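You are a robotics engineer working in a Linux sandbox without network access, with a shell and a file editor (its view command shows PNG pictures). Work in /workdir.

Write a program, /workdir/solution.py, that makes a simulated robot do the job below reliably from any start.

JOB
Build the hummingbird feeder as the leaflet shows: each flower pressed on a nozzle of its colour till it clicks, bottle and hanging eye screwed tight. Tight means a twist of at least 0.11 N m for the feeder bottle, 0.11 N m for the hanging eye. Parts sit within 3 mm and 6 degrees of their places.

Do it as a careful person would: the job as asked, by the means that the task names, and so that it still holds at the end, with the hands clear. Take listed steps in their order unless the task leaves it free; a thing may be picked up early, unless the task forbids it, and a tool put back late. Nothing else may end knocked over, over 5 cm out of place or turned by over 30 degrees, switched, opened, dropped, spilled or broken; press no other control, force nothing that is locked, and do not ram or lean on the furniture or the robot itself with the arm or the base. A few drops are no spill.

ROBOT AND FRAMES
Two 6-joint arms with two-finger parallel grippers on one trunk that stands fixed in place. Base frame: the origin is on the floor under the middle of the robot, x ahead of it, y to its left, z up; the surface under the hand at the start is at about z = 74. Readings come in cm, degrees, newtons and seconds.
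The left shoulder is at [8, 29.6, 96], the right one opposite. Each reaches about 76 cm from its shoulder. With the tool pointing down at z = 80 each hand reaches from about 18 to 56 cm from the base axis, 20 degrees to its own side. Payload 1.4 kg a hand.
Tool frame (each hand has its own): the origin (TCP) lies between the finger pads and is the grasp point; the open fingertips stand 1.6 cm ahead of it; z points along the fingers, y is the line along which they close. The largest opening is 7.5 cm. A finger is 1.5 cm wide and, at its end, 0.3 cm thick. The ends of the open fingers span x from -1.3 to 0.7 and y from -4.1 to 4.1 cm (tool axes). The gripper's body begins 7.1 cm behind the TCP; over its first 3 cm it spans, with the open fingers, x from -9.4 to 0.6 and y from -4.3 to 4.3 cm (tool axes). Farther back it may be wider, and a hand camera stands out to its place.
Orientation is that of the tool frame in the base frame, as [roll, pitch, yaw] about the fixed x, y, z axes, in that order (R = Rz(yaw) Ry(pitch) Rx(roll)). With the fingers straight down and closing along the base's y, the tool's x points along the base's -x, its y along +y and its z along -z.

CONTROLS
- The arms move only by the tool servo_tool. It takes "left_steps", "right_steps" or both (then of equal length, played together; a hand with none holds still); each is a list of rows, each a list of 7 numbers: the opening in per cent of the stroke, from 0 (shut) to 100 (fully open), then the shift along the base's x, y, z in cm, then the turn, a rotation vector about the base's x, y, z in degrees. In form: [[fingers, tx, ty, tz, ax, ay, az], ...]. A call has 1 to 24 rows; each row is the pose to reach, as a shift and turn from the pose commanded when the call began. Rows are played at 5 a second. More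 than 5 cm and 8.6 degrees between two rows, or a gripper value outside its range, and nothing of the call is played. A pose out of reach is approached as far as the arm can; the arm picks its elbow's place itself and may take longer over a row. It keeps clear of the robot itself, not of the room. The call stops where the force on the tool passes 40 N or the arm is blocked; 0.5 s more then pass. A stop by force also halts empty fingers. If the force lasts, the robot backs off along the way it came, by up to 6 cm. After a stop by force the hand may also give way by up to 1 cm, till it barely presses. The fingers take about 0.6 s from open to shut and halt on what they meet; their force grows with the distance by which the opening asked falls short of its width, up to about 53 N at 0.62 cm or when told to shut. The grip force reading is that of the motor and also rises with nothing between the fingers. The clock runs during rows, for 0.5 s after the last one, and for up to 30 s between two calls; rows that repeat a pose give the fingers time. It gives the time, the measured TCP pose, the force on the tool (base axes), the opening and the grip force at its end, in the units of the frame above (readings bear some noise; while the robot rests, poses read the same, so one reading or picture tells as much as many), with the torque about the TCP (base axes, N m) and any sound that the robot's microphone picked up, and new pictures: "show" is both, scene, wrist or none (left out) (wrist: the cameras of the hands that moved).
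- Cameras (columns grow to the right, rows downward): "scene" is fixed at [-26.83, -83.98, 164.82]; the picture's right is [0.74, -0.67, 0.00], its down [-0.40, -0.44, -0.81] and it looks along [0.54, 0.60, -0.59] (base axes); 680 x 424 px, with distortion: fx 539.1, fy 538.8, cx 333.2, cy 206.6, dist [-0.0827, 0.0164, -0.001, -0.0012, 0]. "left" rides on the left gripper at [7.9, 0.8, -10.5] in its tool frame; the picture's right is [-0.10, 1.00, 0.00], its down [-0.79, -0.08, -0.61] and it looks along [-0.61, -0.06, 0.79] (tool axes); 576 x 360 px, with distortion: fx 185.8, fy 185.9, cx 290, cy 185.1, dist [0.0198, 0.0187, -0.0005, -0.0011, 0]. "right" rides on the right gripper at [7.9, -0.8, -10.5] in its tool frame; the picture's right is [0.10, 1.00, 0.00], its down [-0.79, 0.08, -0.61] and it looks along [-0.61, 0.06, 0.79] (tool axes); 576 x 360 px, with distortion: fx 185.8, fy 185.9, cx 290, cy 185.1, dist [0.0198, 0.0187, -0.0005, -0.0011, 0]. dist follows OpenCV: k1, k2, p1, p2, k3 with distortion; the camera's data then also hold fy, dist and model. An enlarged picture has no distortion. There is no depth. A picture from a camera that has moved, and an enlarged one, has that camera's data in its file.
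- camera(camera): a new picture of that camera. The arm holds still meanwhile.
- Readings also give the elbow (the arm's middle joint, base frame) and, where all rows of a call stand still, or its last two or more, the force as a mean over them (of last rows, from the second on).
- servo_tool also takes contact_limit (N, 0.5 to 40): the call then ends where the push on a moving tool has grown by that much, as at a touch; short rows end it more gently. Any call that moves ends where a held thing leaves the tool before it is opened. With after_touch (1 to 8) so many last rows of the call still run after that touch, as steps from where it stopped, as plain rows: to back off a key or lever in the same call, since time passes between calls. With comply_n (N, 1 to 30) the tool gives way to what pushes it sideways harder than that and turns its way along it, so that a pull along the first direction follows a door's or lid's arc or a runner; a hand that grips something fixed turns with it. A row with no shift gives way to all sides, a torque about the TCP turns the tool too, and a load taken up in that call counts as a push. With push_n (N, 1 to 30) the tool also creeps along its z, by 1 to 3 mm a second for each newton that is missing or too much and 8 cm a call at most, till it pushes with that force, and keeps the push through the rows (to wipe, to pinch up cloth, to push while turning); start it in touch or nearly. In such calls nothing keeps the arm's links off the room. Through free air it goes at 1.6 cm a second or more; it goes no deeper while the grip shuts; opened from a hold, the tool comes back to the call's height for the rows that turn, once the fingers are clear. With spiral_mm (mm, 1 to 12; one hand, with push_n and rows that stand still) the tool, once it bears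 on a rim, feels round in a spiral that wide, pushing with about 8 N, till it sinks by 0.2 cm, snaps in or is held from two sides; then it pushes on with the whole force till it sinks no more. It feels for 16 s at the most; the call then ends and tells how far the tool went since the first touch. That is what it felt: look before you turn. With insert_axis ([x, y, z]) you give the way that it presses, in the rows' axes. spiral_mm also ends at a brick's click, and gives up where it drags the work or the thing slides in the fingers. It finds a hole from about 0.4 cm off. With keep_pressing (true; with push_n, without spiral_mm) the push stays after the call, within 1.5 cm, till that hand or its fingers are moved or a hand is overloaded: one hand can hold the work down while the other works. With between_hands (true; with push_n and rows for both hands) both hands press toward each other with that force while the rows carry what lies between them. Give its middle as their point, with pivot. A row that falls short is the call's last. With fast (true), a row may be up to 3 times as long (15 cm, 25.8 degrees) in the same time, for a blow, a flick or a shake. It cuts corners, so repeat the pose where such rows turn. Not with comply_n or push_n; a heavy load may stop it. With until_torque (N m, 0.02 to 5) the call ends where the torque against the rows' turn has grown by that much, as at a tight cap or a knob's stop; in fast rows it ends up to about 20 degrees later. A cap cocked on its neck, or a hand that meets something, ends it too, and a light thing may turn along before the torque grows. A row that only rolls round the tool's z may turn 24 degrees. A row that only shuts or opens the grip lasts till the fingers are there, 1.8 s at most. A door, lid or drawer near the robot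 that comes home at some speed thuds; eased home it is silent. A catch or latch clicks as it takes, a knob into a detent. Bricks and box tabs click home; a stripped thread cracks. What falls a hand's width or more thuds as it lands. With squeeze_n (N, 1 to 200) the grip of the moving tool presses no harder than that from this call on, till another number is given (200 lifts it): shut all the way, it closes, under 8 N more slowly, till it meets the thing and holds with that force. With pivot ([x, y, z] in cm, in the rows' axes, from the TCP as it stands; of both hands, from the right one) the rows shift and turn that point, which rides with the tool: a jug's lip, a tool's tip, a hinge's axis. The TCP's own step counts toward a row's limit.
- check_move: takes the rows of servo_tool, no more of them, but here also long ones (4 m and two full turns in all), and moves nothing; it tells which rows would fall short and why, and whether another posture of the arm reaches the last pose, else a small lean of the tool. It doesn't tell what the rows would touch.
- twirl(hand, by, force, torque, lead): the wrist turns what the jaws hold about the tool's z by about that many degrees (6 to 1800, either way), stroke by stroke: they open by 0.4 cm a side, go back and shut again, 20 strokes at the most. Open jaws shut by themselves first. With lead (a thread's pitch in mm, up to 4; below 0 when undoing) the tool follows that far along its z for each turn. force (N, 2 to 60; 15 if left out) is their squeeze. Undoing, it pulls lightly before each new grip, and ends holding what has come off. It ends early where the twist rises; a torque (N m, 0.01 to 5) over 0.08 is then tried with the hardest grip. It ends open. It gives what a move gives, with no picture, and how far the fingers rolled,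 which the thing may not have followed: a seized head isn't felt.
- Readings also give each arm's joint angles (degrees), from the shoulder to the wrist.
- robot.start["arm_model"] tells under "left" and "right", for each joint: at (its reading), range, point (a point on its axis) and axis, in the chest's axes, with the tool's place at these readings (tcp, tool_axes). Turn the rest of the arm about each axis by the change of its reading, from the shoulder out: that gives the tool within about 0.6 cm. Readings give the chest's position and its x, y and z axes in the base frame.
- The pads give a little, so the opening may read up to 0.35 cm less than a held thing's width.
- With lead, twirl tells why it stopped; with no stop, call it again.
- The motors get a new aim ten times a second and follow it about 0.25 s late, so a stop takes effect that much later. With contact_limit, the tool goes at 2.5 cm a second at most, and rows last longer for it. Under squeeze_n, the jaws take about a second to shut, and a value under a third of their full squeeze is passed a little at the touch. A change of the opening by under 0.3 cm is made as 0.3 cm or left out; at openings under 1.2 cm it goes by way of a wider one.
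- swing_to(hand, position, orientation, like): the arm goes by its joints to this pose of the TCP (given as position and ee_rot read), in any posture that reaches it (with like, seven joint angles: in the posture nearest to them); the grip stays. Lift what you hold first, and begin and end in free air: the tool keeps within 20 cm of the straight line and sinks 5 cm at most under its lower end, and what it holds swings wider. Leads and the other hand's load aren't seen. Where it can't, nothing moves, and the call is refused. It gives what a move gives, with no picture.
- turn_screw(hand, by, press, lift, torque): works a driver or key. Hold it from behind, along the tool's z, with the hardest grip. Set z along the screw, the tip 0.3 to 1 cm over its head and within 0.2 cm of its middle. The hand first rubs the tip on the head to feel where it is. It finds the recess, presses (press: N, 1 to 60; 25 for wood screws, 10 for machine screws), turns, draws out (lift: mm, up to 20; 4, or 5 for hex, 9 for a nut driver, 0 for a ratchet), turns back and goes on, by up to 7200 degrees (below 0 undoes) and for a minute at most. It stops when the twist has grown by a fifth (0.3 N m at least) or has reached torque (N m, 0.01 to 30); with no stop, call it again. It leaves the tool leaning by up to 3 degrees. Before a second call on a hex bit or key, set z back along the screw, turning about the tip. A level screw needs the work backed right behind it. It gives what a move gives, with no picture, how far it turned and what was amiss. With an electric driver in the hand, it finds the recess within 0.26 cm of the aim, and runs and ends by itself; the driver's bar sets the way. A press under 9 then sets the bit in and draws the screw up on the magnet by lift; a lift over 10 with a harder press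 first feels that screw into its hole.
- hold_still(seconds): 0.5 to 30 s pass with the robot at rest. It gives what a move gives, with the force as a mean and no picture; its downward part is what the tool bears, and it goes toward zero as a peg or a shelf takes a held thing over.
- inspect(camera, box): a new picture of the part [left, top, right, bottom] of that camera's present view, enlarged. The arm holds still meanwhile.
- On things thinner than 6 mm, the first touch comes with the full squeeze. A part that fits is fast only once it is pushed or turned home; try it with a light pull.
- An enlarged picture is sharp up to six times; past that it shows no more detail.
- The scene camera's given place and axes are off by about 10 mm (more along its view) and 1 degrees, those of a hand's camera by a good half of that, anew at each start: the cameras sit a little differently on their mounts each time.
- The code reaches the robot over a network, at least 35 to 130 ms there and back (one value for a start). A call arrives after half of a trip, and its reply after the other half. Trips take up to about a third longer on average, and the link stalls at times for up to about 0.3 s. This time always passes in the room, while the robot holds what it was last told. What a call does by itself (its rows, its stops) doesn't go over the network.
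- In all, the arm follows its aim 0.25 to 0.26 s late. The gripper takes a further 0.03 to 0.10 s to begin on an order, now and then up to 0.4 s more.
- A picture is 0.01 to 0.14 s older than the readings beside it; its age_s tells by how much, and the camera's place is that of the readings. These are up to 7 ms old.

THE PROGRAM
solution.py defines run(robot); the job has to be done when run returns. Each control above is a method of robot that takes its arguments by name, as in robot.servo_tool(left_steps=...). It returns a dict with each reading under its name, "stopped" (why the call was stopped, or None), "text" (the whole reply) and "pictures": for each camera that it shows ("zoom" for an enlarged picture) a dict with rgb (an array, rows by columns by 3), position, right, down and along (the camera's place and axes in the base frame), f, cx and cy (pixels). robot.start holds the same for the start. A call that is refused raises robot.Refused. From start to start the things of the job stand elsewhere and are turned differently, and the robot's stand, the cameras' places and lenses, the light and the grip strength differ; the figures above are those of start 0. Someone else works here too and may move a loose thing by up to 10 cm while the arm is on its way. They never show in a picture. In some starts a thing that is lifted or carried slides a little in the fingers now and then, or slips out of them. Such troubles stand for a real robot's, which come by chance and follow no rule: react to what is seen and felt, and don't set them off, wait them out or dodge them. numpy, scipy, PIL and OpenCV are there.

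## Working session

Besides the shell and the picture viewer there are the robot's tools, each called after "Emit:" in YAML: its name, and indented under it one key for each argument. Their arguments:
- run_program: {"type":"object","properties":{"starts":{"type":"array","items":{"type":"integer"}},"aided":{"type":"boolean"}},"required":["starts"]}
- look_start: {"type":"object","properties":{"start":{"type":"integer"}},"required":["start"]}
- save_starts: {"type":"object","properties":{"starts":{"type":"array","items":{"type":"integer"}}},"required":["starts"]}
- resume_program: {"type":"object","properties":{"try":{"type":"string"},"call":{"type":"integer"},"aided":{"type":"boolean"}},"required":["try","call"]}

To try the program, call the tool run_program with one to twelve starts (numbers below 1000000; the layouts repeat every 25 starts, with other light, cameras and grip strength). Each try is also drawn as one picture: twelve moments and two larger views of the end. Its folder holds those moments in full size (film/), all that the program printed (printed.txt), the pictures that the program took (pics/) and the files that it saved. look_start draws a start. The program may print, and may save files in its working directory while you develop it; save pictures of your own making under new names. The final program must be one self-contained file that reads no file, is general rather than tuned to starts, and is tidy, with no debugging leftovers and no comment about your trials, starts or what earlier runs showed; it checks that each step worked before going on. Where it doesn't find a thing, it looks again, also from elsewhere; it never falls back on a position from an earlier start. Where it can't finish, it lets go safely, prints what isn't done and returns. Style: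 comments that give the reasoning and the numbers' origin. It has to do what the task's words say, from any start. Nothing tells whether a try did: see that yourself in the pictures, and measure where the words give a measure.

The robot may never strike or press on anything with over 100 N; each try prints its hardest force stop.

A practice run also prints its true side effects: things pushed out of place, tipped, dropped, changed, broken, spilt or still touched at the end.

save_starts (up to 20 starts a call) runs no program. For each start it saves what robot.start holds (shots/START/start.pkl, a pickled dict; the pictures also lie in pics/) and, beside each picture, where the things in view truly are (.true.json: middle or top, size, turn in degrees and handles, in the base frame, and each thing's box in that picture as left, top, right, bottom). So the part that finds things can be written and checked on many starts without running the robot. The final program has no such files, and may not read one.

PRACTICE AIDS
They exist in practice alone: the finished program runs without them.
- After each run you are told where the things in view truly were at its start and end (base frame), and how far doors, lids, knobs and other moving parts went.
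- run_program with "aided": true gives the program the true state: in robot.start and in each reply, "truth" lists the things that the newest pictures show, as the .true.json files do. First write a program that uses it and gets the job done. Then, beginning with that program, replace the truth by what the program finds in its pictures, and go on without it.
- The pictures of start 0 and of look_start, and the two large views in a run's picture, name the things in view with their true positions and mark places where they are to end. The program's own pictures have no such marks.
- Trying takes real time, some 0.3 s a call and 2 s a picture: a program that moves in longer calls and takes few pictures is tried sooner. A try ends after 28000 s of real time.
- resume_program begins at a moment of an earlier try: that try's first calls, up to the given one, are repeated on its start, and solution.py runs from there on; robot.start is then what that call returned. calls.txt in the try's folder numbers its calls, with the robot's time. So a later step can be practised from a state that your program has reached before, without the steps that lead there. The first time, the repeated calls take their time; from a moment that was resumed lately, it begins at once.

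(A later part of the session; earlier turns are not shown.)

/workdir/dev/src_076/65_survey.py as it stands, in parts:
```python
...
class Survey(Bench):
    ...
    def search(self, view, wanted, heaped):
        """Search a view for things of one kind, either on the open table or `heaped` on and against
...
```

```bash
cd /workdir/runs; for d in 077_start731 080_start725 081_start725 082_start724 083_start724; do echo "== $d"; ls $d; cut -c1-420 $d/printed.txt | head -24; done; cat ../dev/j5.py | head -80
```

```text
== 077_start731
calls.txt
film
film.png
pics
printed.txt
solution.py
down t 333.3 [25.2, -9.75, 80.9] F [0.6, 0.0, 1.4] gap 2.95   [([25.9, -9.1, 78.6], 65.0, 3), ([30.8, -8.6, 77.5], 65.0, 0)]
[-175.4, -13.8, 173.8]
more t 334.2 [25.16, -9.72, 80.65] F [0.0, 0.3, 1.2] gap 2.95   [([25.9, -9.0, 78.3], 65.0, 3), ([30.8, -8.6, 77.5], 65.0, 0)]
more t 335.2 [25.15, -9.74, 80.6] F [1.1, -0.2, 1.6] gap 2.95   [([25.9, -9.0, 78.3], 65.0, 3), ([30.8, -8.6, 77.5], 65.0, 0)]
more t 336.2 [25.15, -9.69, 80.48] F [0.4, 1.0, 2.7] gap 2.95   [([25.9, -9.0, 78.2], 65.0, 3), ([30.8, -8.6, 77.5], 65.0, 0)]
more t 337.1 [25.16, -9.7, 80.47] F [1.6, 1.0, 3.4] gap 2.95   [([25.9, -9.0, 78.2], 65.0, 3), ([30.8, -8.6, 77.5], 65.0, 0)]
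more t 338.1 [25.17, -9.7, 80.46] F [-0.2, 0.2, 2.2] gap 2.95   [([25.9, -9.0, 78.2], 65.0, 3), ([30.8, -8.6, 77.5], 65.0, 0)]
up t 339.0 [25.15, -9.68, 80.49] F [0.4, 1.1, 2.4] gap 2.95   [([25.9, -9.0, 78.2], 65.0, 3), ([30.8, -8.6, 77.5], 65.0, 0)]
up t 340.0 [25.15, -9.67, 80.51] F [-0.1, 0.9, 0.4] gap 2.95   [([25.9, -9.0, 78.2], 65.0, 3), ([30.8, -8.6, 77.5], 65.0, 0)]
up t 340.9 [25.16, -9.67, 80.55] F [0.3, 1.2, -0.3] gap 2.95   [([25.9, -9.0, 78.2], 65.0, 3), ([30.8, -8.6, 77.5], 65.0, 0)]
up t 341.9 [25.11, -9.65, 80.79] F [-2.4, 5.4, -0.4] gap 2.95   [([25.9, -9.0, 78.4], 65.0, 3), ([30.7, -8.6, 77.5], 65.0, 0)]
up t 342.9 [25.07, -9.56, 80.8] F [-0.6, 1.7, -1.1] gap 2.95   [([25.8, -8.9, 78.5], 65.0, 3), ([30.7, -8.5, 77.5], 64.0, 0)]
up t 343.8 [25.0, -9.47, 80.93] F [-0.3, 1.5, -0.2] gap 2.95   [([25.7, -8.8, 78.6], 65.0, 4), ([30.6, -8.5, 77.5], 64.0, 0)]
up t 344.8 [24.97, -9.44, 81.02] F [-0.2, 1.7, -1.1] gap 2.95   [([25.7, -8.8, 78.6], 65.0, 4), ([30.6, -8.5, 77.5], 63.0, 0)]
up t 345.8 [24.92, -9.37, 81.14] F [0.3, 0.3, -1.0] gap 2.95   [([25.6, -8.7, 78.7], 65.0, 4), ([30.5, -8.5, 77.5], 63.0, 0)]
up t 346.7 [24.86, -9.24, 81.33] F [0.6, 1.0, -1.7] gap 2.95   [([25.5, -8.6, 78.9], 65.0, 4), ([30.5, -8.5, 77.5], 63.0, 0)]
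== 080_start725
calls.txt
film
film.png
printed.txt
solution.py
left 343.0 [35.37, -7.68, 80.64] [179.9, -5.7, -143.5] F [3.6, -3.0, 7.1] T [0.16, -0.12, 0.01] gap 2.96 37.2 None 
== 081_start725
calls.txt
film
film.png
printed.txt
solution.py
left 344.7 [35.24, -7.52, 80.54] [179.4, -5.6, -143.5] F [0.4, 0.0, 0.7] T [-0.01, -0.12, 0.04] gap 2.96 37.4 snap stopped in row 6 (left hand): the force on the tool passed its limit at 40 N (the readings
== 082_start724
calls.txt
film
film.png
printed.txt
solution.py
right 458.3 [35.52, -5.64, 80.94] [-179.0, 24.1, -128.7] F [-0.2, -1.1, 2.3] T [0.0, 0.09, 0.06] gap 2.93 35.8 None 
== 083_start724
calls.txt
film
film.png
printed.txt
solution.py
right 459.3 [35.65, -5.59, 80.95] [-178.9, 24.5, -128.7] F [1.4, 0.7, 0.0] T [0.04, -0.02, 0.04] gap 2.96 36.1 snap stopped in row 3 (right hand): the force on the tool passed its limit at 40 N (the reading
def run(robot):
    s=robot.start
    for h in ('left','right'):
        if s[h+'_position'][0]>15: print(h,s['clock'],s[h+'_position'],s[h+'_ee_rot'],'F',s[h+'_force'],'T',s[h+'_torque'],'gap',s[h+'_finger_gap'],s[h+'_finger_force'],s.get('heard'),(s.get('stopped') or '')[:90])
```

```bash
cd /workdir; cat dev/harness.py | head -150; cat dev/mk dev/final; cat dev/f1.py; ls runs/075_start705; grep -n -i "snap" runs/075_start705/printed.txt | head
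```

```text
# ================= development harness (never part of the final program) =================
import pickle, time, os, traceback, sys
np.set_printoptions(precision=2, suppress=True, linewidth=200)
PARTS={'basin':BASIN,'cover':COVER,'hood':HOOD,'bottle':BOTTLE,'cup':CUP,'eye':EYE,'dish':DISH}
def true_part(t):
    n=t['name'].split()[-1]
    if n=='flower': return WHITE_FLOWER if 'white' in t['name'] else YELLOW_FLOWER
    return PARTS.get(n)
def true_pose(t):
    n=t['name'].split()[-1]
    R=rz(t['yaw']-(90 if n=='eye' else 18 if n=='flower' else 0))@ry(t['tilt'])
    return pose(np.array(t['centre'])-R@[0,0,t['size'][2]/2],R)
class Tap:
    def __init__(s,robot,n=0): s.r,s.start,s.n,s.truth,s.clock,s.last=robot,robot.start,n,robot.start.get('truth'),0,robot.start
    def __getattr__(s,name):
        if name.startswith('__') or name=='r': raise AttributeError(name)
        if name=='Refused': return s.r.Refused
        f=getattr(s.r,name)
        def call(**kw):
            t=time.time(); r=f(**kw); s.n+=1; assert s.n<1700,'too many calls'; STAT[name]=STAT.get(name,np.zeros(2))+[1,time.time()-t]
            if r.get('truth'): s.truth=r['truth']
            s.clock=r.get('clock',s.clock); s.last=r if 'left_force' in r or 'right_force' in r else s.last
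            extra={k:v for k,v in r.items() if not k.startswith(('left_','right_','chest','clock','pictures','text','truth','stopped','taken')) and 'stops so far' not in k and 'stops so far' not in str(v) and 'times; it' not in k and 'joints allow' not in k}
            if name in('twirl','hold_still'):
                h=kw.get('hand','right'); print(f'   [{s.n}]',{k:v for k,v in kw.items() if 'steps' not in k},'z',r[h+'_position'][2],'F',r[h+'_force'],'T',r[h+'_torque'],'gap',r[h+'_finger_gap'],r[h+'_finger_force'])
            if r.get('stopped') or extra: print(f'   [{s.n}] {name}',r.get('stopped'),extra)
            return r
        return call
    def __getstate__(s): return dict(n=s.n)
STAT={}; LAGS=[]; SHOTS=[]; VERBOSE=[True]; TRACE=[True]
def overlay(view,fits,label):
    k=2 if view.focal[0]<300 else 1
    im=cv2.resize(view.raw[...,::-1],None,fx=k,fy=k,interpolation=cv2.INTER_CUBIC)
    for U,ok in fits:
        for u,o in zip(U,ok): cv2.circle(im,(int(((u[0]+.5)*k-.5)*16),int(((u[1]+.5)*k-.5)*16)),14,(0,255,0) if o else (255,0,255),-1,cv2.LINE_AA,4)
    cv2.putText(im,label,(4,16),0,.55,(0,255,255),1); return im
def install(tap):
    os.makedirs('ov',exist_ok=True)
    v0=View.__init__; f0=Fit.__init__
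    def vinit(s,picture,camera):
        v0(s,picture,camera); s.raw=picture['rgb']; s.picture=picture; s.n=tap.n; s.marks=[]
    def finit(s,view,solids,about,expected,doubt,others,seen=None):
        t=time.time(); f0(s,view,solids,about,expected,doubt,others,seen); STAT['fit']=STAT.get('fit',np.zeros(2))+[1,time.time()-t]
        name=next((p.name for p in (*PARTS.values(),YELLOW_FLOWER,WHITE_FLOWER) if p.solids is solids),'fingers')
        if s.count and seen is None and view.camera.name and sys._getframe(1).f_code.co_name=='match': SHOTS.append(dict(n=view.n,cam=view.camera.name,C=view.T.copy(),name=name,expected=expected,doubt=doubt,T=s.T,quality=s.quality,count=s.count,about=about,others=[(next((p.name for p in (*PARTS.values(),YELLOW_FLOWER,WHITE_FLOWER) if p.solids is b),None) or [(type(k).__name__,k.colour,getattr(k,'corners',None),getattr(k,'profile',None),getattr(k,'T',None)) for k in b],T) for b,T in others]))
        quiet=sys._getframe(1).f_code.co_name=='fit_near'
        if s.count and not quiet:
            o=s.outline()
            if len(o):
                U=view.pixels(apply(s.T,o.local)); E,w=o.edges(U,2.); view.marks.append((U,(length(E-U)<s.tolerance*1.3)&(w>.3)))
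                cv2.imwrite(f'ov/{view.n:04d}.jpg',overlay(view,view.marks,f'{view.n} {view.camera.name}'))
        if VERBOSE[0] and not quiet: print(f'      fit[{view.n}] {view.camera.name} {name} n{s.count} q{s.quality:.2f} s{s.surprise:.1f} d{s.change} sd{np.sqrt(np.diag(doubt))[:3]} -> {np.sqrt(np.diag(s.covariance))[:3] if s.count else 0}')
    s0=Arm.send
    def send(s,poses,ways=0,**o):
        s0(s,poses,ways,**o); r=tap.last; LAGS.append((tap.n,s.side,s.q,s.command,s.aim,ways,s.slack.copy(),sys._getframe(1).f_locals.get('push','x'),sys._getframe(2).f_code.co_name))
        if TRACE[0]:
            h=s.side; d=change_between(poses[-1],forward(h,s.q))
            print(f'   [{tap.n}] {h[0]} n{len(poses)} at{s.place} off{d[:3]} F{r[h+"_force"]} T{r[h+"_torque"]} g{s.gap}',o or '',r.get('heard') or '')
    Arm.send=send
    r0=Bench.route
    def route(s,arm,T,w):
        t=time.time(); way=r0(s,arm,T,w); STAT['route']=STAT.get('route',np.zeros(2))+[1,time.time()-t]
        if way is None or len(way)>1: print('   route',w,round(time.time()-t,1),way and (len(way),[forward(arm.side,q)[:3,3].astype(int).tolist() for q in way[::5]]))
        return way
    Bench.route=route
    View.__init__=vinit; Fit.__init__=finit
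def seed(job,tap,noise=.7):
    """start from the truth, blurred"""
    rng=np.random.default_rng(0); free=[t for t in job.things if not t.known]
    for t in tap.truth:
        part=true_part(t)
        if part is None:
            continue
        if any(k.part is part and k.known and length(k.middle-t['centre'])<3.5 for k in job.things): continue
        th=next((k for k in free if k.part is part),None)
        if th: free.remove(th); th.put(None,shifted(true_pose(t),np.r_[rng.normal(size=2)*noise,0]),on_table(1.,6) if part is not EYE else [1,1,.05,2,2,6])
def compare(job,tap):
    for t in tap.truth:
        part=true_part(t); c=[k for k in job.things if k.part is part and k.known]
        if c:
            k=min(c,key=lambda k:length(k.middle-t['centre'])); print('   ',k.name,'true',t['centre'],t['yaw'],t['tilt'],'err',k.middle-apply(true_pose(t),k.about),'axis',round(angle_between(k.pose()[:3,2],true_pose(t)[:3,2]),1))
def show_truth(tap,*names):
    print('   truth:','; '.join(f"{t['name']} {t['centre']} y{t['yaw']} t{t['tilt']}" for t in tap.truth or [] if any(n in t['name'] for n in names)))
def snap(job,tap,label,camera=None,points=None):
    v=job.picture(camera or job.scene,points); cv2.imwrite(f'ov/{v.n:04d}.jpg',overlay(v,[],f'{v.n} {label}')); return v
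def freeze(job):
    for v in job.lenses.values(): v.rgb=v.tints=v.raw=None
    for a in job.arms: a.reply={k:v for k,v in a.reply.items() if k!='pictures'}
def state_of(job):
    def ref(o): return None if o is None else ('arm',o.side) if isinstance(o,Arm) else ('thing',job.things.index(o))
    def plain(o): return {k:v for k,v in vars(o).items() if k in('q','opening','slack','bias','way','command','aim','gap','T','own','rests')}
    return dict(x=job.beliefs.x,P=job.beliefs.P,scene=job.scene.T,extra={k:v for k,v in vars(job).items() if isinstance(v,(int,float,bool,str,np.ndarray))},
        arms=[(plain(a),a.camera.T,ref(a.held)) for a in job.arms],things=[(plain(t),ref(t.parent),{k:v for k,v in vars(t).items() if isinstance(v,(int,float,bool))}) for t in job.things])
def restore(job,S):
    def deref(r): return None if r is None else getattr(job,r[1]) if r[0]=='arm' else job.things[r[1]]
    job.beliefs.x,job.beliefs.P,job.scene.T=S['x'],S['P'],S['scene']
    if len(S['things'])==12: job.dish.own=job.beliefs.add(np.zeros(6))
    pass; vars(job).update(S['extra'])
    for a,(d,T,h) in zip(job.arms,S['arms']): vars(a).update(d); a.aim=d.get('aim',a.q); a.camera.T=T; a.held=deref(h)
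    for t,(d,p,e) in zip(job.things,S['things']): vars(t).update(d); vars(t).update(e); t.parent=deref(p); t.T=np.eye(4) if t.T is None else t.T
def checkpoint(job,tap,name):
    S=state_of(job); S['n']=tap.n; S['pictures']=job.first_pictures
    pickle.dump(S,open(f'cp_{name}.pkl','wb')); print(f'CHECKPOINT {name} call {tap.n} clock {tap.clock}')
def begin(robot,cls,resume=None):
    tap=Tap(robot); install(tap)
    if resume:
        S=pickle.load(open(resume,'rb')); tap.start=dict(robot.start); tap.start['pictures']=S['pictures']; tap.n=S['n']
        for side in SIDE:
            for k,v in (('_torque',[0,0,0]),('_ee_rot',[180,0,180]),('_position',[30,20*SIDE[side],96]),('_finger_gap',7.5)): tap.start.setdefault(side+k,v)
    job=cls(tap); job.first_pictures=tap.start['pictures']
    if resume: restore(job,S)
    return job,tap
def run(robot):
    import sys
    t=time.time(); out=sys.stdout; sys.stdout=open('log.txt','w',buffering=1); err=''
    try: experiment(robot)
    except Exception: err=traceback.format_exc()[-900:]; print(err)
    print('stat',{k:v.round().tolist() for k,v in STAT.items()},'real',round(time.time()-t))
    pickle.dump([k for k in SHOTS if k['count']],open('shots.pkl','wb'))
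    pickle.dump(LAGS,open('lags.pkl','wb'))
    sys.stdout=out; print(err or ''.join(open('log.txt').readlines()[-2:]))
#!/bin/bash
cd /workdir; cat src/*.py dev/harness.py dev/h2.py dev/$1 > solution.py; python3 -m pyflakes solution.py 2>/dev/null | grep -v "redefinition" ; python3 -c "import ast;ast.parse(open('solution.py').read())"
#!/bin/bash
cd /workdir; cat src/*.py > solution.py; python3 -c "import ast;ast.parse(open('solution.py').read())"; wc -l solution.py
def experiment(robot): whole(robot)
calls.txt
cp_ant_cup.pkl
cp_basin.pkl
cp_bottle.pkl
cp_cover.pkl
cp_finding_the_parts.pkl
cp_hanging_eye.pkl
cp_hood.pkl
cp_white_flower_1.pkl
cp_white_flower_2.pkl
cp_white_flower_3.pkl
cp_yellow_flower_1.pkl
cp_yellow_flower_2.pkl
cp_yellow_flower_3.pkl
film
film.png
lags.pkl
log.txt
ov
pics
printed.txt
shots.pkl
solution.py
```

```bash
cd /workdir/runs; ls -d 0[4-7]*/log.txt | awk -F_ '{print $1}' | uniq -c | tr '\n' ' '; echo; grep -n -B4 -A2 "snap" 075_start705/log.txt | grep -v "fit\[" | cut -c1-200 | head -70
```

```text
      4 040       1 041       4 042       4 043       6 044       4 045       1 046      12 047       1 048      12 049       4 053       4 054       6 055      10 056       1 057      12 058      12 059       1 060       1 061       6 062      12 063      12 066      12 075 
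298-  [134] align left    off[0.01 0.07 1.58] err[-0.   -0.06 -0.  ] tilt0
299-   [135] l n8 at[27.65 -4.01 80.23] off[0.35 0.17 0.61] F[1.0, -1.2, 0.9] T[0.05, -0.01, 0.0] g2.94  
300-   [136] l n7 at[27.59 -3.97 79.75] off[ 0.6  -0.25  1.8 ] F[1.7, -1.8, 7.4] T[-0.02, -0.05, 0.05] g2.94  
301:   [137] servo_tool None {'heard': 'snap'}
302:   [137] l n3 at[27.58 -3.97 79.55] off[ 0.53 -0.06  2.16] F[2.4, -3.3, 8.5] T[-0.15, 0.12, 0.02] g2.94  snap
303-  [137] press_on left    True off[-0.   -0.04 -0.14] F[2.4, -3.3, 8.5] 
304-   [138] l n2 at[27.57 -3.96 79.66] off[ 0.24  0.31 -0.32] F[2.4, -3.3, 0.4] T[0.0, 0.04, 0.03] g2.94  
--
403-  [181] align left    off[-0.1   0.05  1.52] err[-0.11 -0.06 -0.01] tilt1
404-   [182] l n8 at[35.17 -7.99 80.3 ] off[ 0.57 -0.07  0.97] F[0.3, -0.6, 1.7] T[0.07, -0.01, -0.01] g2.94  
405:   [183] servo_tool None {'heard': 'snap'}
406:   [183] l n12 at[35.12 -7.83 79.57] off[ 0.72 -0.69  2.19] F[-0.9, 1.6, 5.6] T[0.23, 0.05, 0.01] g2.94  snap
407-  [183] press_on left    True off[ 0.04  0.02 -0.07] F[-0.9, 1.6, 5.6] 
408-   [184] l n5 at[35.09 -7.79 79.56] off[ 0.32 -0.05  0.76] F[-3.6, 3.8, 0.3] T[0.0, 0.0, -0.03] g2.94  
--
469-  [208] align left    off[-0.01  0.07  1.12] err[0.01 0.15 0.09] tilt1
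470-   [209] l n8 at[ 28.3  -12.61  80.37] off[ 0.51 -0.07  0.96] F[1.3, -0.9, 1.5] T[0.01, 0.02, -0.04] g2.94  
471-   [210] l n9 at[ 28.25 -12.48  79.75] off[ 0.71 -1.08  2.34] F[0.3, -0.5, 6.1] T[0.1, -0.01, -0.03] g2.94  
472:   [211] servo_tool None {'heard': 'snap'}
473:   [211] l n7 at[ 28.29 -12.36  79.56] off[ 0.97 -2.55  4.45] F[-0.3, 1.9, 11.8] T[0.18, 0.11, -0.06] g2.94  snap
474-  [211] press_on left    True off[-0.02  0.17 -0.18] F[-0.3, 1.9, 11.8] 
475-   [212] l n3 at[ 28.25 -12.46  79.63] off[ 0.26 -0.21  0.87] F[-2.6, 4.8, 1.5] T[-0.03, 0.06, 0.03] g2.94  
--
558-  [244] align left    off[ 0.02 -0.01  1.62] err[ 0.03 -0.07  0.05] tilt1
559-   [245] l n8 at[32.42 -3.38 79.91] off[0.45 0.03 0.67] F[-0.9, 1.1, 0.7] T[0.03, -0.03, -0.04] g2.94  
560:   [246] servo_tool None {'heard': 'snap'}
561:   [246] l n7 at[32.4  -3.45 79.54] off[ 0.84 -0.18  1.91] F[-3.7, 4.7, 5.2] T[-0.06, 0.02, 0.03] g2.94  snap
562-  [246] press_on left    True off[-0.11  0.   -0.04] F[-3.7, 4.7, 5.2] 
563-   [247] l n2 at[32.43 -3.47 79.59] off[ 0.56 -0.07  0.79] F[4.5, -5.0, 3.0] T[-0.04, 0.07, -0.04] g2.94  
--
655-  [281] align left    off[0.   0.03 1.63] err[-0.05  0.13  0.11] tilt1
656-   [282] l n8 at[ 32.58 -11.88  79.96] off[ 0.27 -0.01  0.81] F[-3.2, 5.7, 0.3] T[0.03, 0.04, -0.02] g2.94  
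657:   [283] servo_tool None {'heard': 'snap'}
658:   [283] l n12 at[ 32.64 -11.9   79.57] off[ 0.77 -0.88  2.42] F[-3.6, 6.7, 4.0] T[0.03, -0.1, 0.02] g2.94  snap
659-  [283] press_on left    True off[-0.03  0.05 -0.07] F[-3.6, 6.7, 4.0] 
660-   [284] l n6 at[ 32.71 -12.01  79.64] off[0.21 0.15 0.6 ] F[-2.4, 3.6, 0.3] T[-0.06, 0.0, -0.02] g2.94  
--
789-  [334] align left    off[ 0.02 -0.08  1.47] err[0.04 0.12 0.11] tilt0
790-   [335] l n8 at[25.52 -8.34 80.03] off[ 0.3  -0.23  0.85] F[-1.2, 3.0, 2.8] T[-0.01, 0.03, 0.05] g2.94  
791-   [336] l n7 at[25.5  -8.37 79.77] off[ 0.46 -0.47  2.21] F[1.9, -3.3, 6.9] T[-0.12, 0.02, 0.06] g2.94  
792:   [337] servo_tool None {'heard': 'snap'}
793:   [337] l n5 at[25.44 -8.34 79.57] off[ 0.65 -0.7   3.73] F[1.0, 1.4, 11.6] T[-0.16, 0.04, 0.03] g2.94  snap
794-  [337] press_on left    True off[-0.08  0.01 -0.03] F[1.0, 1.4, 11.6] 
795-   [338] l n2 at[25.46 -8.33 79.64] off[ 0.32 -0.25  0.89] F[2.2, -3.6, 3.2] T[-0.02, 0.05, 0.04] g2.94  
```

```bash
cd /workdir/runs; cat > ../dev/sn.py <<'E'
import re,glob,collections,numpy as np
rows=[]
for f in sorted(glob.glob('0[5-7]*/log.txt')):
    L=[l for l in open(f) if 'fit[' not in l]
    for i,l in enumerate(L):
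        if re.search(r'\] [lr] n\d+ .* snap',l):
            j=i; seq=[]
            while j>0 and ' align ' not in L[j] and i-j<14:
                m=re.search(r'\] ([lr]) n(\d+) at\[(.*?)\] off\[(.*?)\] F\[(.*?)\]',L[j])
                if m: seq.append((int(m[2]),[float(v) for v in m[3].split()],[float(v) for v in m[4].split()],[float(v) for v in m[5].split(',')]))
                j-=1
            seq=seq[::-1]
            rows.append((f,len(seq),seq))
print(len(rows))
c=collections.Counter((r[0][:3],r[1]) for r in rows); print(sorted(c.items()))
for f,n,seq in rows:
    if f[:3] in('063','066','075') and n<=2 and seq[-1][2][2]<1.5: print(f,n,[(s[0],round(s[1][2],2),s[2][2],s[3][2]) for s in seq])
E
python3 ../dev/sn.py | cut -c1-900 | head -40
```

```text
486
[(('055', 1), 8), (('055', 2), 22), (('056', 1), 12), (('056', 2), 46), (('056', 5), 2), (('058', 1), 17), (('058', 2), 54), (('058', 5), 1), (('059', 1), 27), (('059', 2), 42), (('059', 5), 3), (('062', 2), 9), (('062', 3), 21), (('062', 4), 2), (('062', 6), 2), (('062', 7), 2), (('063', 2), 9), (('063', 3), 56), (('063', 4), 2), (('063', 6), 4), (('063', 7), 1), (('066', 2), 13), (('066', 3), 43), (('066', 4), 10), (('066', 6), 5), (('066', 7), 1), (('075', 2), 17), (('075', 3), 48), (('075', 4), 4), (('075', 7), 3)]
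```

```bash
cd /workdir/runs; grep -H "passed its limit" 0[4-7]*/log.txt | grep servo_tool | sed -E 's/the readings are from.*//' | cut -c1-200
```

```text
044_start307/log.txt:   [90] servo_tool stopped in row 1 (left hand): the force on the tool passed its limit at 40 N (
044_start325/log.txt:   [44] servo_tool stopped in row 1 (left hand): the force on the tool passed its limit at 40 N (
045_start307/log.txt:   [43] servo_tool stopped in row 1 (left hand): the force on the tool passed its limit at 40 N (
055_start12/log.txt:   [60] servo_tool stopped in row 6 (right hand): the force on the tool passed its limit at 40 N (
055_start12/log.txt:   [62] servo_tool stopped in row 8 (right hand): the force on the tool passed its limit at 40 N (
056_start12/log.txt:   [61] servo_tool stopped in row 2 (right hand): the force on the tool passed its limit at 40 N (
061_start512/log.txt:   [80] servo_tool stopped in row 2 (right hand): the force on the tool passed its limit at 40 N (
063_start539/log.txt:   [645] servo_tool stopped in row 11 (right hand): the force on the tool passed its limit at 40 N (
066_start550/log.txt:   [381] servo_tool stopped in row 3 (right hand): the force on the tool passed its limit at 40 N (
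075_start712/log.txt:   [485] servo_tool stopped in row 2 (right hand): the force on the tool passed its limit at 40 N (
```

```bash
cd /workdir/runs; for p in "066_start550 381" "063_start539 645" "075_start712 485"; do set -- $p; echo "== $1"; grep -v "fit\[" $1/log.txt | grep -B6 -A5 "\[$2\] servo_tool stopped" | cut -c1-210; done; cat ../dev/j4.py | head -60; cut -c1-300 079_start731/printed.txt | head -20
```

```text
== 066_start550
  [367] carry right  q[42 22 91 62  0  1] tilt0 slid[ 0.02  0.01  0.12 -0.22 -0.08  0.  ]
   [371] r n6 at[30.29 -8.01 90.43] off[ 0.43 -0.1   0.77] F[0.7, -0.6, 1.2] T[-0.05, 0.0, 0.07] g5.5  
   [372] r n8 at[30.25 -8.05 90.34] off[ 0.41 -0.13  0.73] F[0.7, -1.6, 1.4] T[-0.02, 0.0, 0.03] g5.5  
   [376] r n8 at[30.18 -8.06 90.22] off[ 0.43 -0.15  0.63] F[0.7, -0.6, 1.5] T[-0.03, -0.05, 0.01] g5.5  
  [379] align right    off[ 0.06 -0.04  0.64] err[ 0.15  0.14 -0.14] tilt0
   [380] r n7 at[30.07 -8.01 89.59] off[ 0.32 -0.11  0.64] F[0.8, -0.4, 1.2] T[-0.06, 0.01, 0.06] g5.5  
   [381] servo_tool stopped in row 3 (right hand): the force on the tool passed its limit at 40 N (the readings are from after the stop); the commanded pose is now the measured one {}
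   [382] r n2 at[29.99 -8.1  89.49] off[-0.01 -0.01 -0.01] F[-0.2, -0.4, 0.3] T[-0.02, -0.01, 0.0] g5.5  
   [383] r n3 at[30.   -8.1  89.49] off[ 0.   -0.   -0.01] F[0.7, 0.3, 0.6] T[-0.03, 0.0, 0.03] g6.7  
   [384] r n5 at[29.9  -8.11 92.41] off[-0.15 -0.11 -0.93] F[-0.5, 0.2, -1.9] T[0.02, -0.02, 0.0] g6.7  
bottle: the right hand was stopped: stopped in row 3 (right hand): the force on the tool passed its limit at 40 N (the readings are from after the stop); the commanded pose is now the measured one
  [384] recover 
== 063_start539
   [641] r n3 at[31.15 -8.94 97.11] off[ 0.18 -0.13  0.3 ] F[-0.9, -0.1, -0.8] T[0.0, -0.1, 0.03] g0.74 {'squeeze_n': 40} 
  [641] close_on right hanging eye slant-0 tilt0 at[31 -9 97] gap 0.74
  [641] shove right False way[-0.66  0.97  0.  ]
   [642] r n5 at[31.   -8.87 96.9 ] off[ 1.11 -0.89  3.41] F[1.3, 0.4, 17.8] T[-0.09, 0.0, 0.09] g0.74  
   [643] r n10 at[31.42 -8.67 96.93] off[-0.22 -0.78  4.07] F[-2.4, -2.0, 18.6] T[-0.03, 0.02, 0.38] g0.74  
   [644] r n12 at[31.47 -9.1  96.97] off[-0.74 -0.41  3.42] F[2.7, 1.0, 17.9] T[0.04, 0.11, 0.27] g0.74  
   [645] servo_tool stopped in row 11 (right hand): the force on the tool passed its limit at 40 N (the readings are from after the stop); the commanded pose is now the measured one {}
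   [646] r n2 at[31.16 -9.1  97.04] off[ 0.02 -0.    0.03] F[-1.0, -0.9, -0.7] T[0.07, 0.0, -0.02] g0.74  
   [647] r n3 at[31.15 -9.15 97.04] off[ 0.01 -0.05  0.03] F[-2.2, -1.0, -1.8] T[0.01, 0.02, -0.08] g1.94  
hanging eye: the right hand was stopped: stopped in row 11 (right hand): the force on the tool passed its limit at 40 N (the readings are from after the stop); the commanded pose is now the measured one
  [647] recover 
   [648] r n2 at[31.15 -9.15 97.04] off[0.01 0.03 0.  ] F[-1.1, -0.8, -1.7] T[0.03, 0.01, 0.0] g1.94  
== 075_start712
   [479] r n52 at[ 61.65 -27.29  86.29] off[3.22 0.54 1.24] F[-4.4, 1.8, -1.5] T[-0.04, -0.85, 0.05] g4.16  
   [481] r n47 at[30.49 -8.32 92.19] off[ 0.25 -0.13 -0.13] F[6.1, 5.6, 1.8] T[-0.07, 0.01, -0.07] g4.16  
hood: the right hand was held back by 3.2 cm
  [481] recover 
  [482] pick right hood slant-0 tilt0 at[ 58 -28  78] 
   route [4.5 2.  2.  0. ] 0.1 (21, [[32, -6, 93], [39, -7, 92], [47, -11, 91], [54, -17, 89], [60, -26, 86]])
   [485] servo_tool stopped in row 2 (right hand): the force on the tool passed its limit at 40 N (the readings are from after the stop); the commanded pose is now the measured one {}
hood: the right hand was stopped: stopped in row 2 (right hand): the force on the tool passed its limit at 40 N (the readings are from after the stop); the commanded pose is now the measured one
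  [485] recover 
  [486] pick right hood slant-10 tilt10 at[ 58 -28  78] 
   [488] r n37 at[ 59.4  -27.53  81.35] off[-0.6  -0.67  0.12] F[-2.5, -1.3, -1.5] T[0.03, -0.04, -0.02] g4.16  
   [490] r n14 at[ 58.87 -27.06  81.15] off[0.39 0.56 1.21] F[-2.9, 0.1, 0.5] T[-0.01, 0.01, -0.06] g4.16  
import numpy as np, time
def say(r,h,label=''):
    t=[t for t in r.get('truth') or [] if 'flower' in t['name'] and np.hypot(*np.subtract(t['centre'][:2],r[h+'_position'][:2]))<2.5]
    b=[t for t in r.get('truth') or [] if 'cover' in t['name']]
    print(label,'t',r.get('clock'),r.get(h+'_position'),'F',r.get(h+'_force'),'gap',r.get(h+'_finger_gap'),r.get('heard') or '',(r.get('stopped') or '')[:95],[(k['centre'],k['yaw'],k['tilt']) for k in t+b])
def run(robot):
    h='left'; s=robot.start
    if s.get('stopped'): return say(s,h,'event')
    rng=np.random.default_rng(SEED)
    r=robot.servo_tool(left_steps=[[0,0,0,z,0,0,0] for z in (-.3,-.6,-.9,-1.2,-1.35,-1.45,-1.5,-1.5)],show='wrist'); say(r,h,'down')
    goal=np.array(r['left_position']); zs=[]
    for k in range(CYCLES):
        d=np.clip(.3*(goal-r['left_position']),-.1,.1)+rng.normal(size=3)*[.04,.04,.04]
        path=[.8,1.5,1.5,1.2,.9,.6,.35,.18,.08,.03,0,0]*2
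        r=robot.servo_tool(left_steps=[[0,*(d+[0,0,z]),0,0,0] for z in path],**({'show':'wrist'} if k%15==0 else {})); zs.append(r['left_position'][2])
        if k%15==0 or r['stopped'] or r.get('heard'): say(r,h,k)
        if r['stopped'] or r.get('heard'): break
    print(np.round(zs[-6:],2))
SEED,CYCLES=1,75
event t 333.3 [23.34, -7.89, 83.88] F [-1.5, 3.1, 1.6] gap 2.38 thud, thud stopped in row 8 (left hand): the force on the tool passed its limit at 203 N (the readings are []
```

```bash
cd /workdir; cmp solution.py runs/076_start737/solution.py && echo "identical to the tested file"; python3 -m pyflakes solution.py; grep -n -i -E "open\(|pickle|truth|np\.load|imread|imwrite|\.json|debug|TODO|start [0-9]|run [0-9]|trial|layout|practice" solution.py; grep -n -E "^(import|from) " solution.py; grep -n "print(" solution.py; awk 'length>120' solution.py | wc -l; sed -n 1,30p solution.py; sed -n '/^    def steps/,$p' solution.py
```

```text
identical to the tested file
585:            trials = best + grid(*[np.arange(-n, n + 1) * pitch for n in span // pitch]) / (strength + 1e-9)
586:            changes = (trials @ axes) @ root.T
590:            merit = outline.scores(self.view.pixels(points), max(1.5, 0.9 * pitch), rows) - 0.006 * (trials ** 2).sum(1)
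591:            best, self.change = trials[merit.argmax()], changes[merit.argmax()]
897:        # The last centimetre or two of reach that the readings show may not be there in truth.
13:import contextlib
14:import itertools
16:import cv2
17:import numpy as np
18:from scipy import ndimage
19:from scipy.spatial import ConvexHull
20:from scipy.spatial.transform import Rotation
2329:        print(f'The {thing.name} is tight, at {twist:.2f} N m.')
2411:                print(f'{name}: {trouble}')
2426:                print(f'clearing the hands: {trouble}')
2436:        print('Not done: ' + ', '.join(step[0] for step in steps))
2438:        print('Not done: the cover has risen from the basin.' if job.cover_risen() else 'The feeder is built.')
0
"""Build the hummingbird feeder as its leaflet shows.

The order is: basin, cover, three yellow and three white flowers, bottle, rain hood, ant cup and
hanging eye. The arms are soft, and their readings and the cameras' places are off by more than
the parts' fits allow. So the parts' outlines are fitted to the pictures, and one Kalman filter
learns from these fits both where the parts are and what is wrong with arms and cameras.

Every step is checked: a flower by its click, a stacked part by the height at which it is seen,
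a screwed part by that height and by the twist that it takes. After a failure the hands let go,
all parts are found anew and the step is tried in another way.
"""

import contextlib
import itertools

import cv2
import numpy as np
from scipy import ndimage
from scipy.spatial import ConvexHull
from scipy.spatial.transform import Rotation

TABLE_Z = 74.0
UP = np.array([0.0, 0.0, 1.0])


class Trouble(Exception):
    """A step did not work; the text says what was seen or felt."""


class Blocked(Trouble):
    def steps(self):
        """The leaflet's steps, in its order."""
        return [('finding the parts', self.survey),
                ('basin', self.place_basin),
                ('cover', self.stack, self.cover, self.basin),
                *[(f'{part.name} {count}', self.fit_flower, part, count)
                  for part in (YELLOW_FLOWER, WHITE_FLOWER) for count in (1, 2, 3)],
                ('bottle', self.screw, self.bottle, self.basin),
                ('hood', self.stack, self.hood, self.bottle),
                ('ant cup', self.stack, self.cup, self.bottle),
                ('hanging eye', self.screw, self.eye, self.bottle)]

    def attempt(self, name, step, *arguments):
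        """Do a step, trying again after each failure; false if it cannot be done."""
        vain_hunts = 0
        for tries in range(TRIES):
            self.whim = 4.0 * tries
            try:
                if tries:
                    self.recover()
                step(*arguments)
                return True
            except (Trouble, self.robot.Refused, np.linalg.LinAlgError) as trouble:
                print(f'{name}: {trouble}')
                vain_hunts += isinstance(trouble, Gone)
            if vain_hunts == 2:
                break
        return False

    def clear_hands(self):
        for tries in range(3):
            self.whim = 10.0 * tries
            try:
                self.free_hands()
                for arm in sorted(self.arms, key=lambda arm: -arm.place[0]):
                    self.park(arm)
                return
            except Trouble as trouble:
                print(f'clearing the hands: {trouble}')


def run(robot):
    job = Assembly(robot)
    steps = job.steps()
    while steps and job.attempt(*steps[0]):
        steps.pop(0)
    job.clear_hands()
    if steps:
        print('Not done: ' + ', '.join(step[0] for step in steps))
    else:
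        print('Not done: the cover has risen from the basin.' if job.cover_risen() else 'The feeder is built.')
python3.13: No module named pyflakes
```

```bash
cd /workdir/runs; for d in 076_*; do echo "== $d"; cut -c1-160 $d/printed.txt | head -12; done
```

```text
== 076_start724
basin: the basin is not where it was
white flower 2: the right hand was stopped: stopped in row 3 (right hand): the force on the tool passed its limit at 40 N (the readings are from after the stop)
The bottle is tight, at 0.20 N m.
hanging eye: the fingers closed to 0.0 cm on the hanging eye
hanging eye: the fingers closed to 0.0 cm on the hanging eye
hanging eye: the hanging eye is not where it was
hanging eye: the hanging eye is not where it was
hanging eye: the hanging eye is not where it was
The hanging eye is tight, at 0.22 N m.
The feeder is built.
== 076_start725
white flower 2: the left hand was stopped: stopped in row 6 (left hand): the force on the tool passed its limit at 40 N (the readings are from after the stop); 
The bottle is tight, at 0.19 N m.
The hanging eye is tight, at 0.20 N m.
The feeder is built.
== 076_start726
The bottle is tight, at 0.21 N m.
The hanging eye is tight, at 0.17 N m.
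The feeder is built.
== 076_start727
The bottle is tight, at 0.17 N m.
The hanging eye is tight, at 0.22 N m.
The feeder is built.
== 076_start728
The bottle is tight, at 0.17 N m.
The hanging eye is tight, at 0.17 N m.
The feeder is built.
== 076_start729
yellow flower 2: the yellow flower is not where it was
The bottle is tight, at 0.17 N m.
The hanging eye is tight, at 0.19 N m.
The feeder is built.
== 076_start730
bottle: the bottle is not where it was
The bottle is tight, at 0.23 N m.
The hanging eye is tight, at 0.21 N m.
The feeder is built.
== 076_start731
yellow flower 3: the left hand was stopped: stopped in row 8 (left hand): the force on the tool passed its limit at 203 N (the readings are from after the stop)
yellow flower 3: the feeder is not where it was
yellow flower 3: the basin is out of reach
yellow flower 3: the basin is out of reach
yellow flower 3: the basin is out of reach
yellow flower 3: the basin is out of reach
yellow flower 3: the basin is out of reach
yellow flower 3: the basin is out of reach
yellow flower 3: the basin is out of reach
yellow flower 3: the basin is out of reach
yellow flower 3: the basin is out of reach
yellow flower 3: the basin is out of reach
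== 076_start732
yellow flower 1: the yellow flower is not where it was
The bottle is tight, at 0.18 N m.
The hanging eye is tight, at 0.24 N m.
The feeder is built.
== 076_start733
The bottle is tight, at 0.24 N m.
The hanging eye is tight, at 0.15 N m.
The feeder is built.
== 076_start734
bottle: the bottle is not where it was
The bottle is tight, at 0.22 N m.
The hanging eye is tight, at 0.16 N m.
The feeder is built.
== 076_start737
The bottle is tight, at 0.20 N m.
The hanging eye is tight, at 0.23 N m.
The feeder is built.
```

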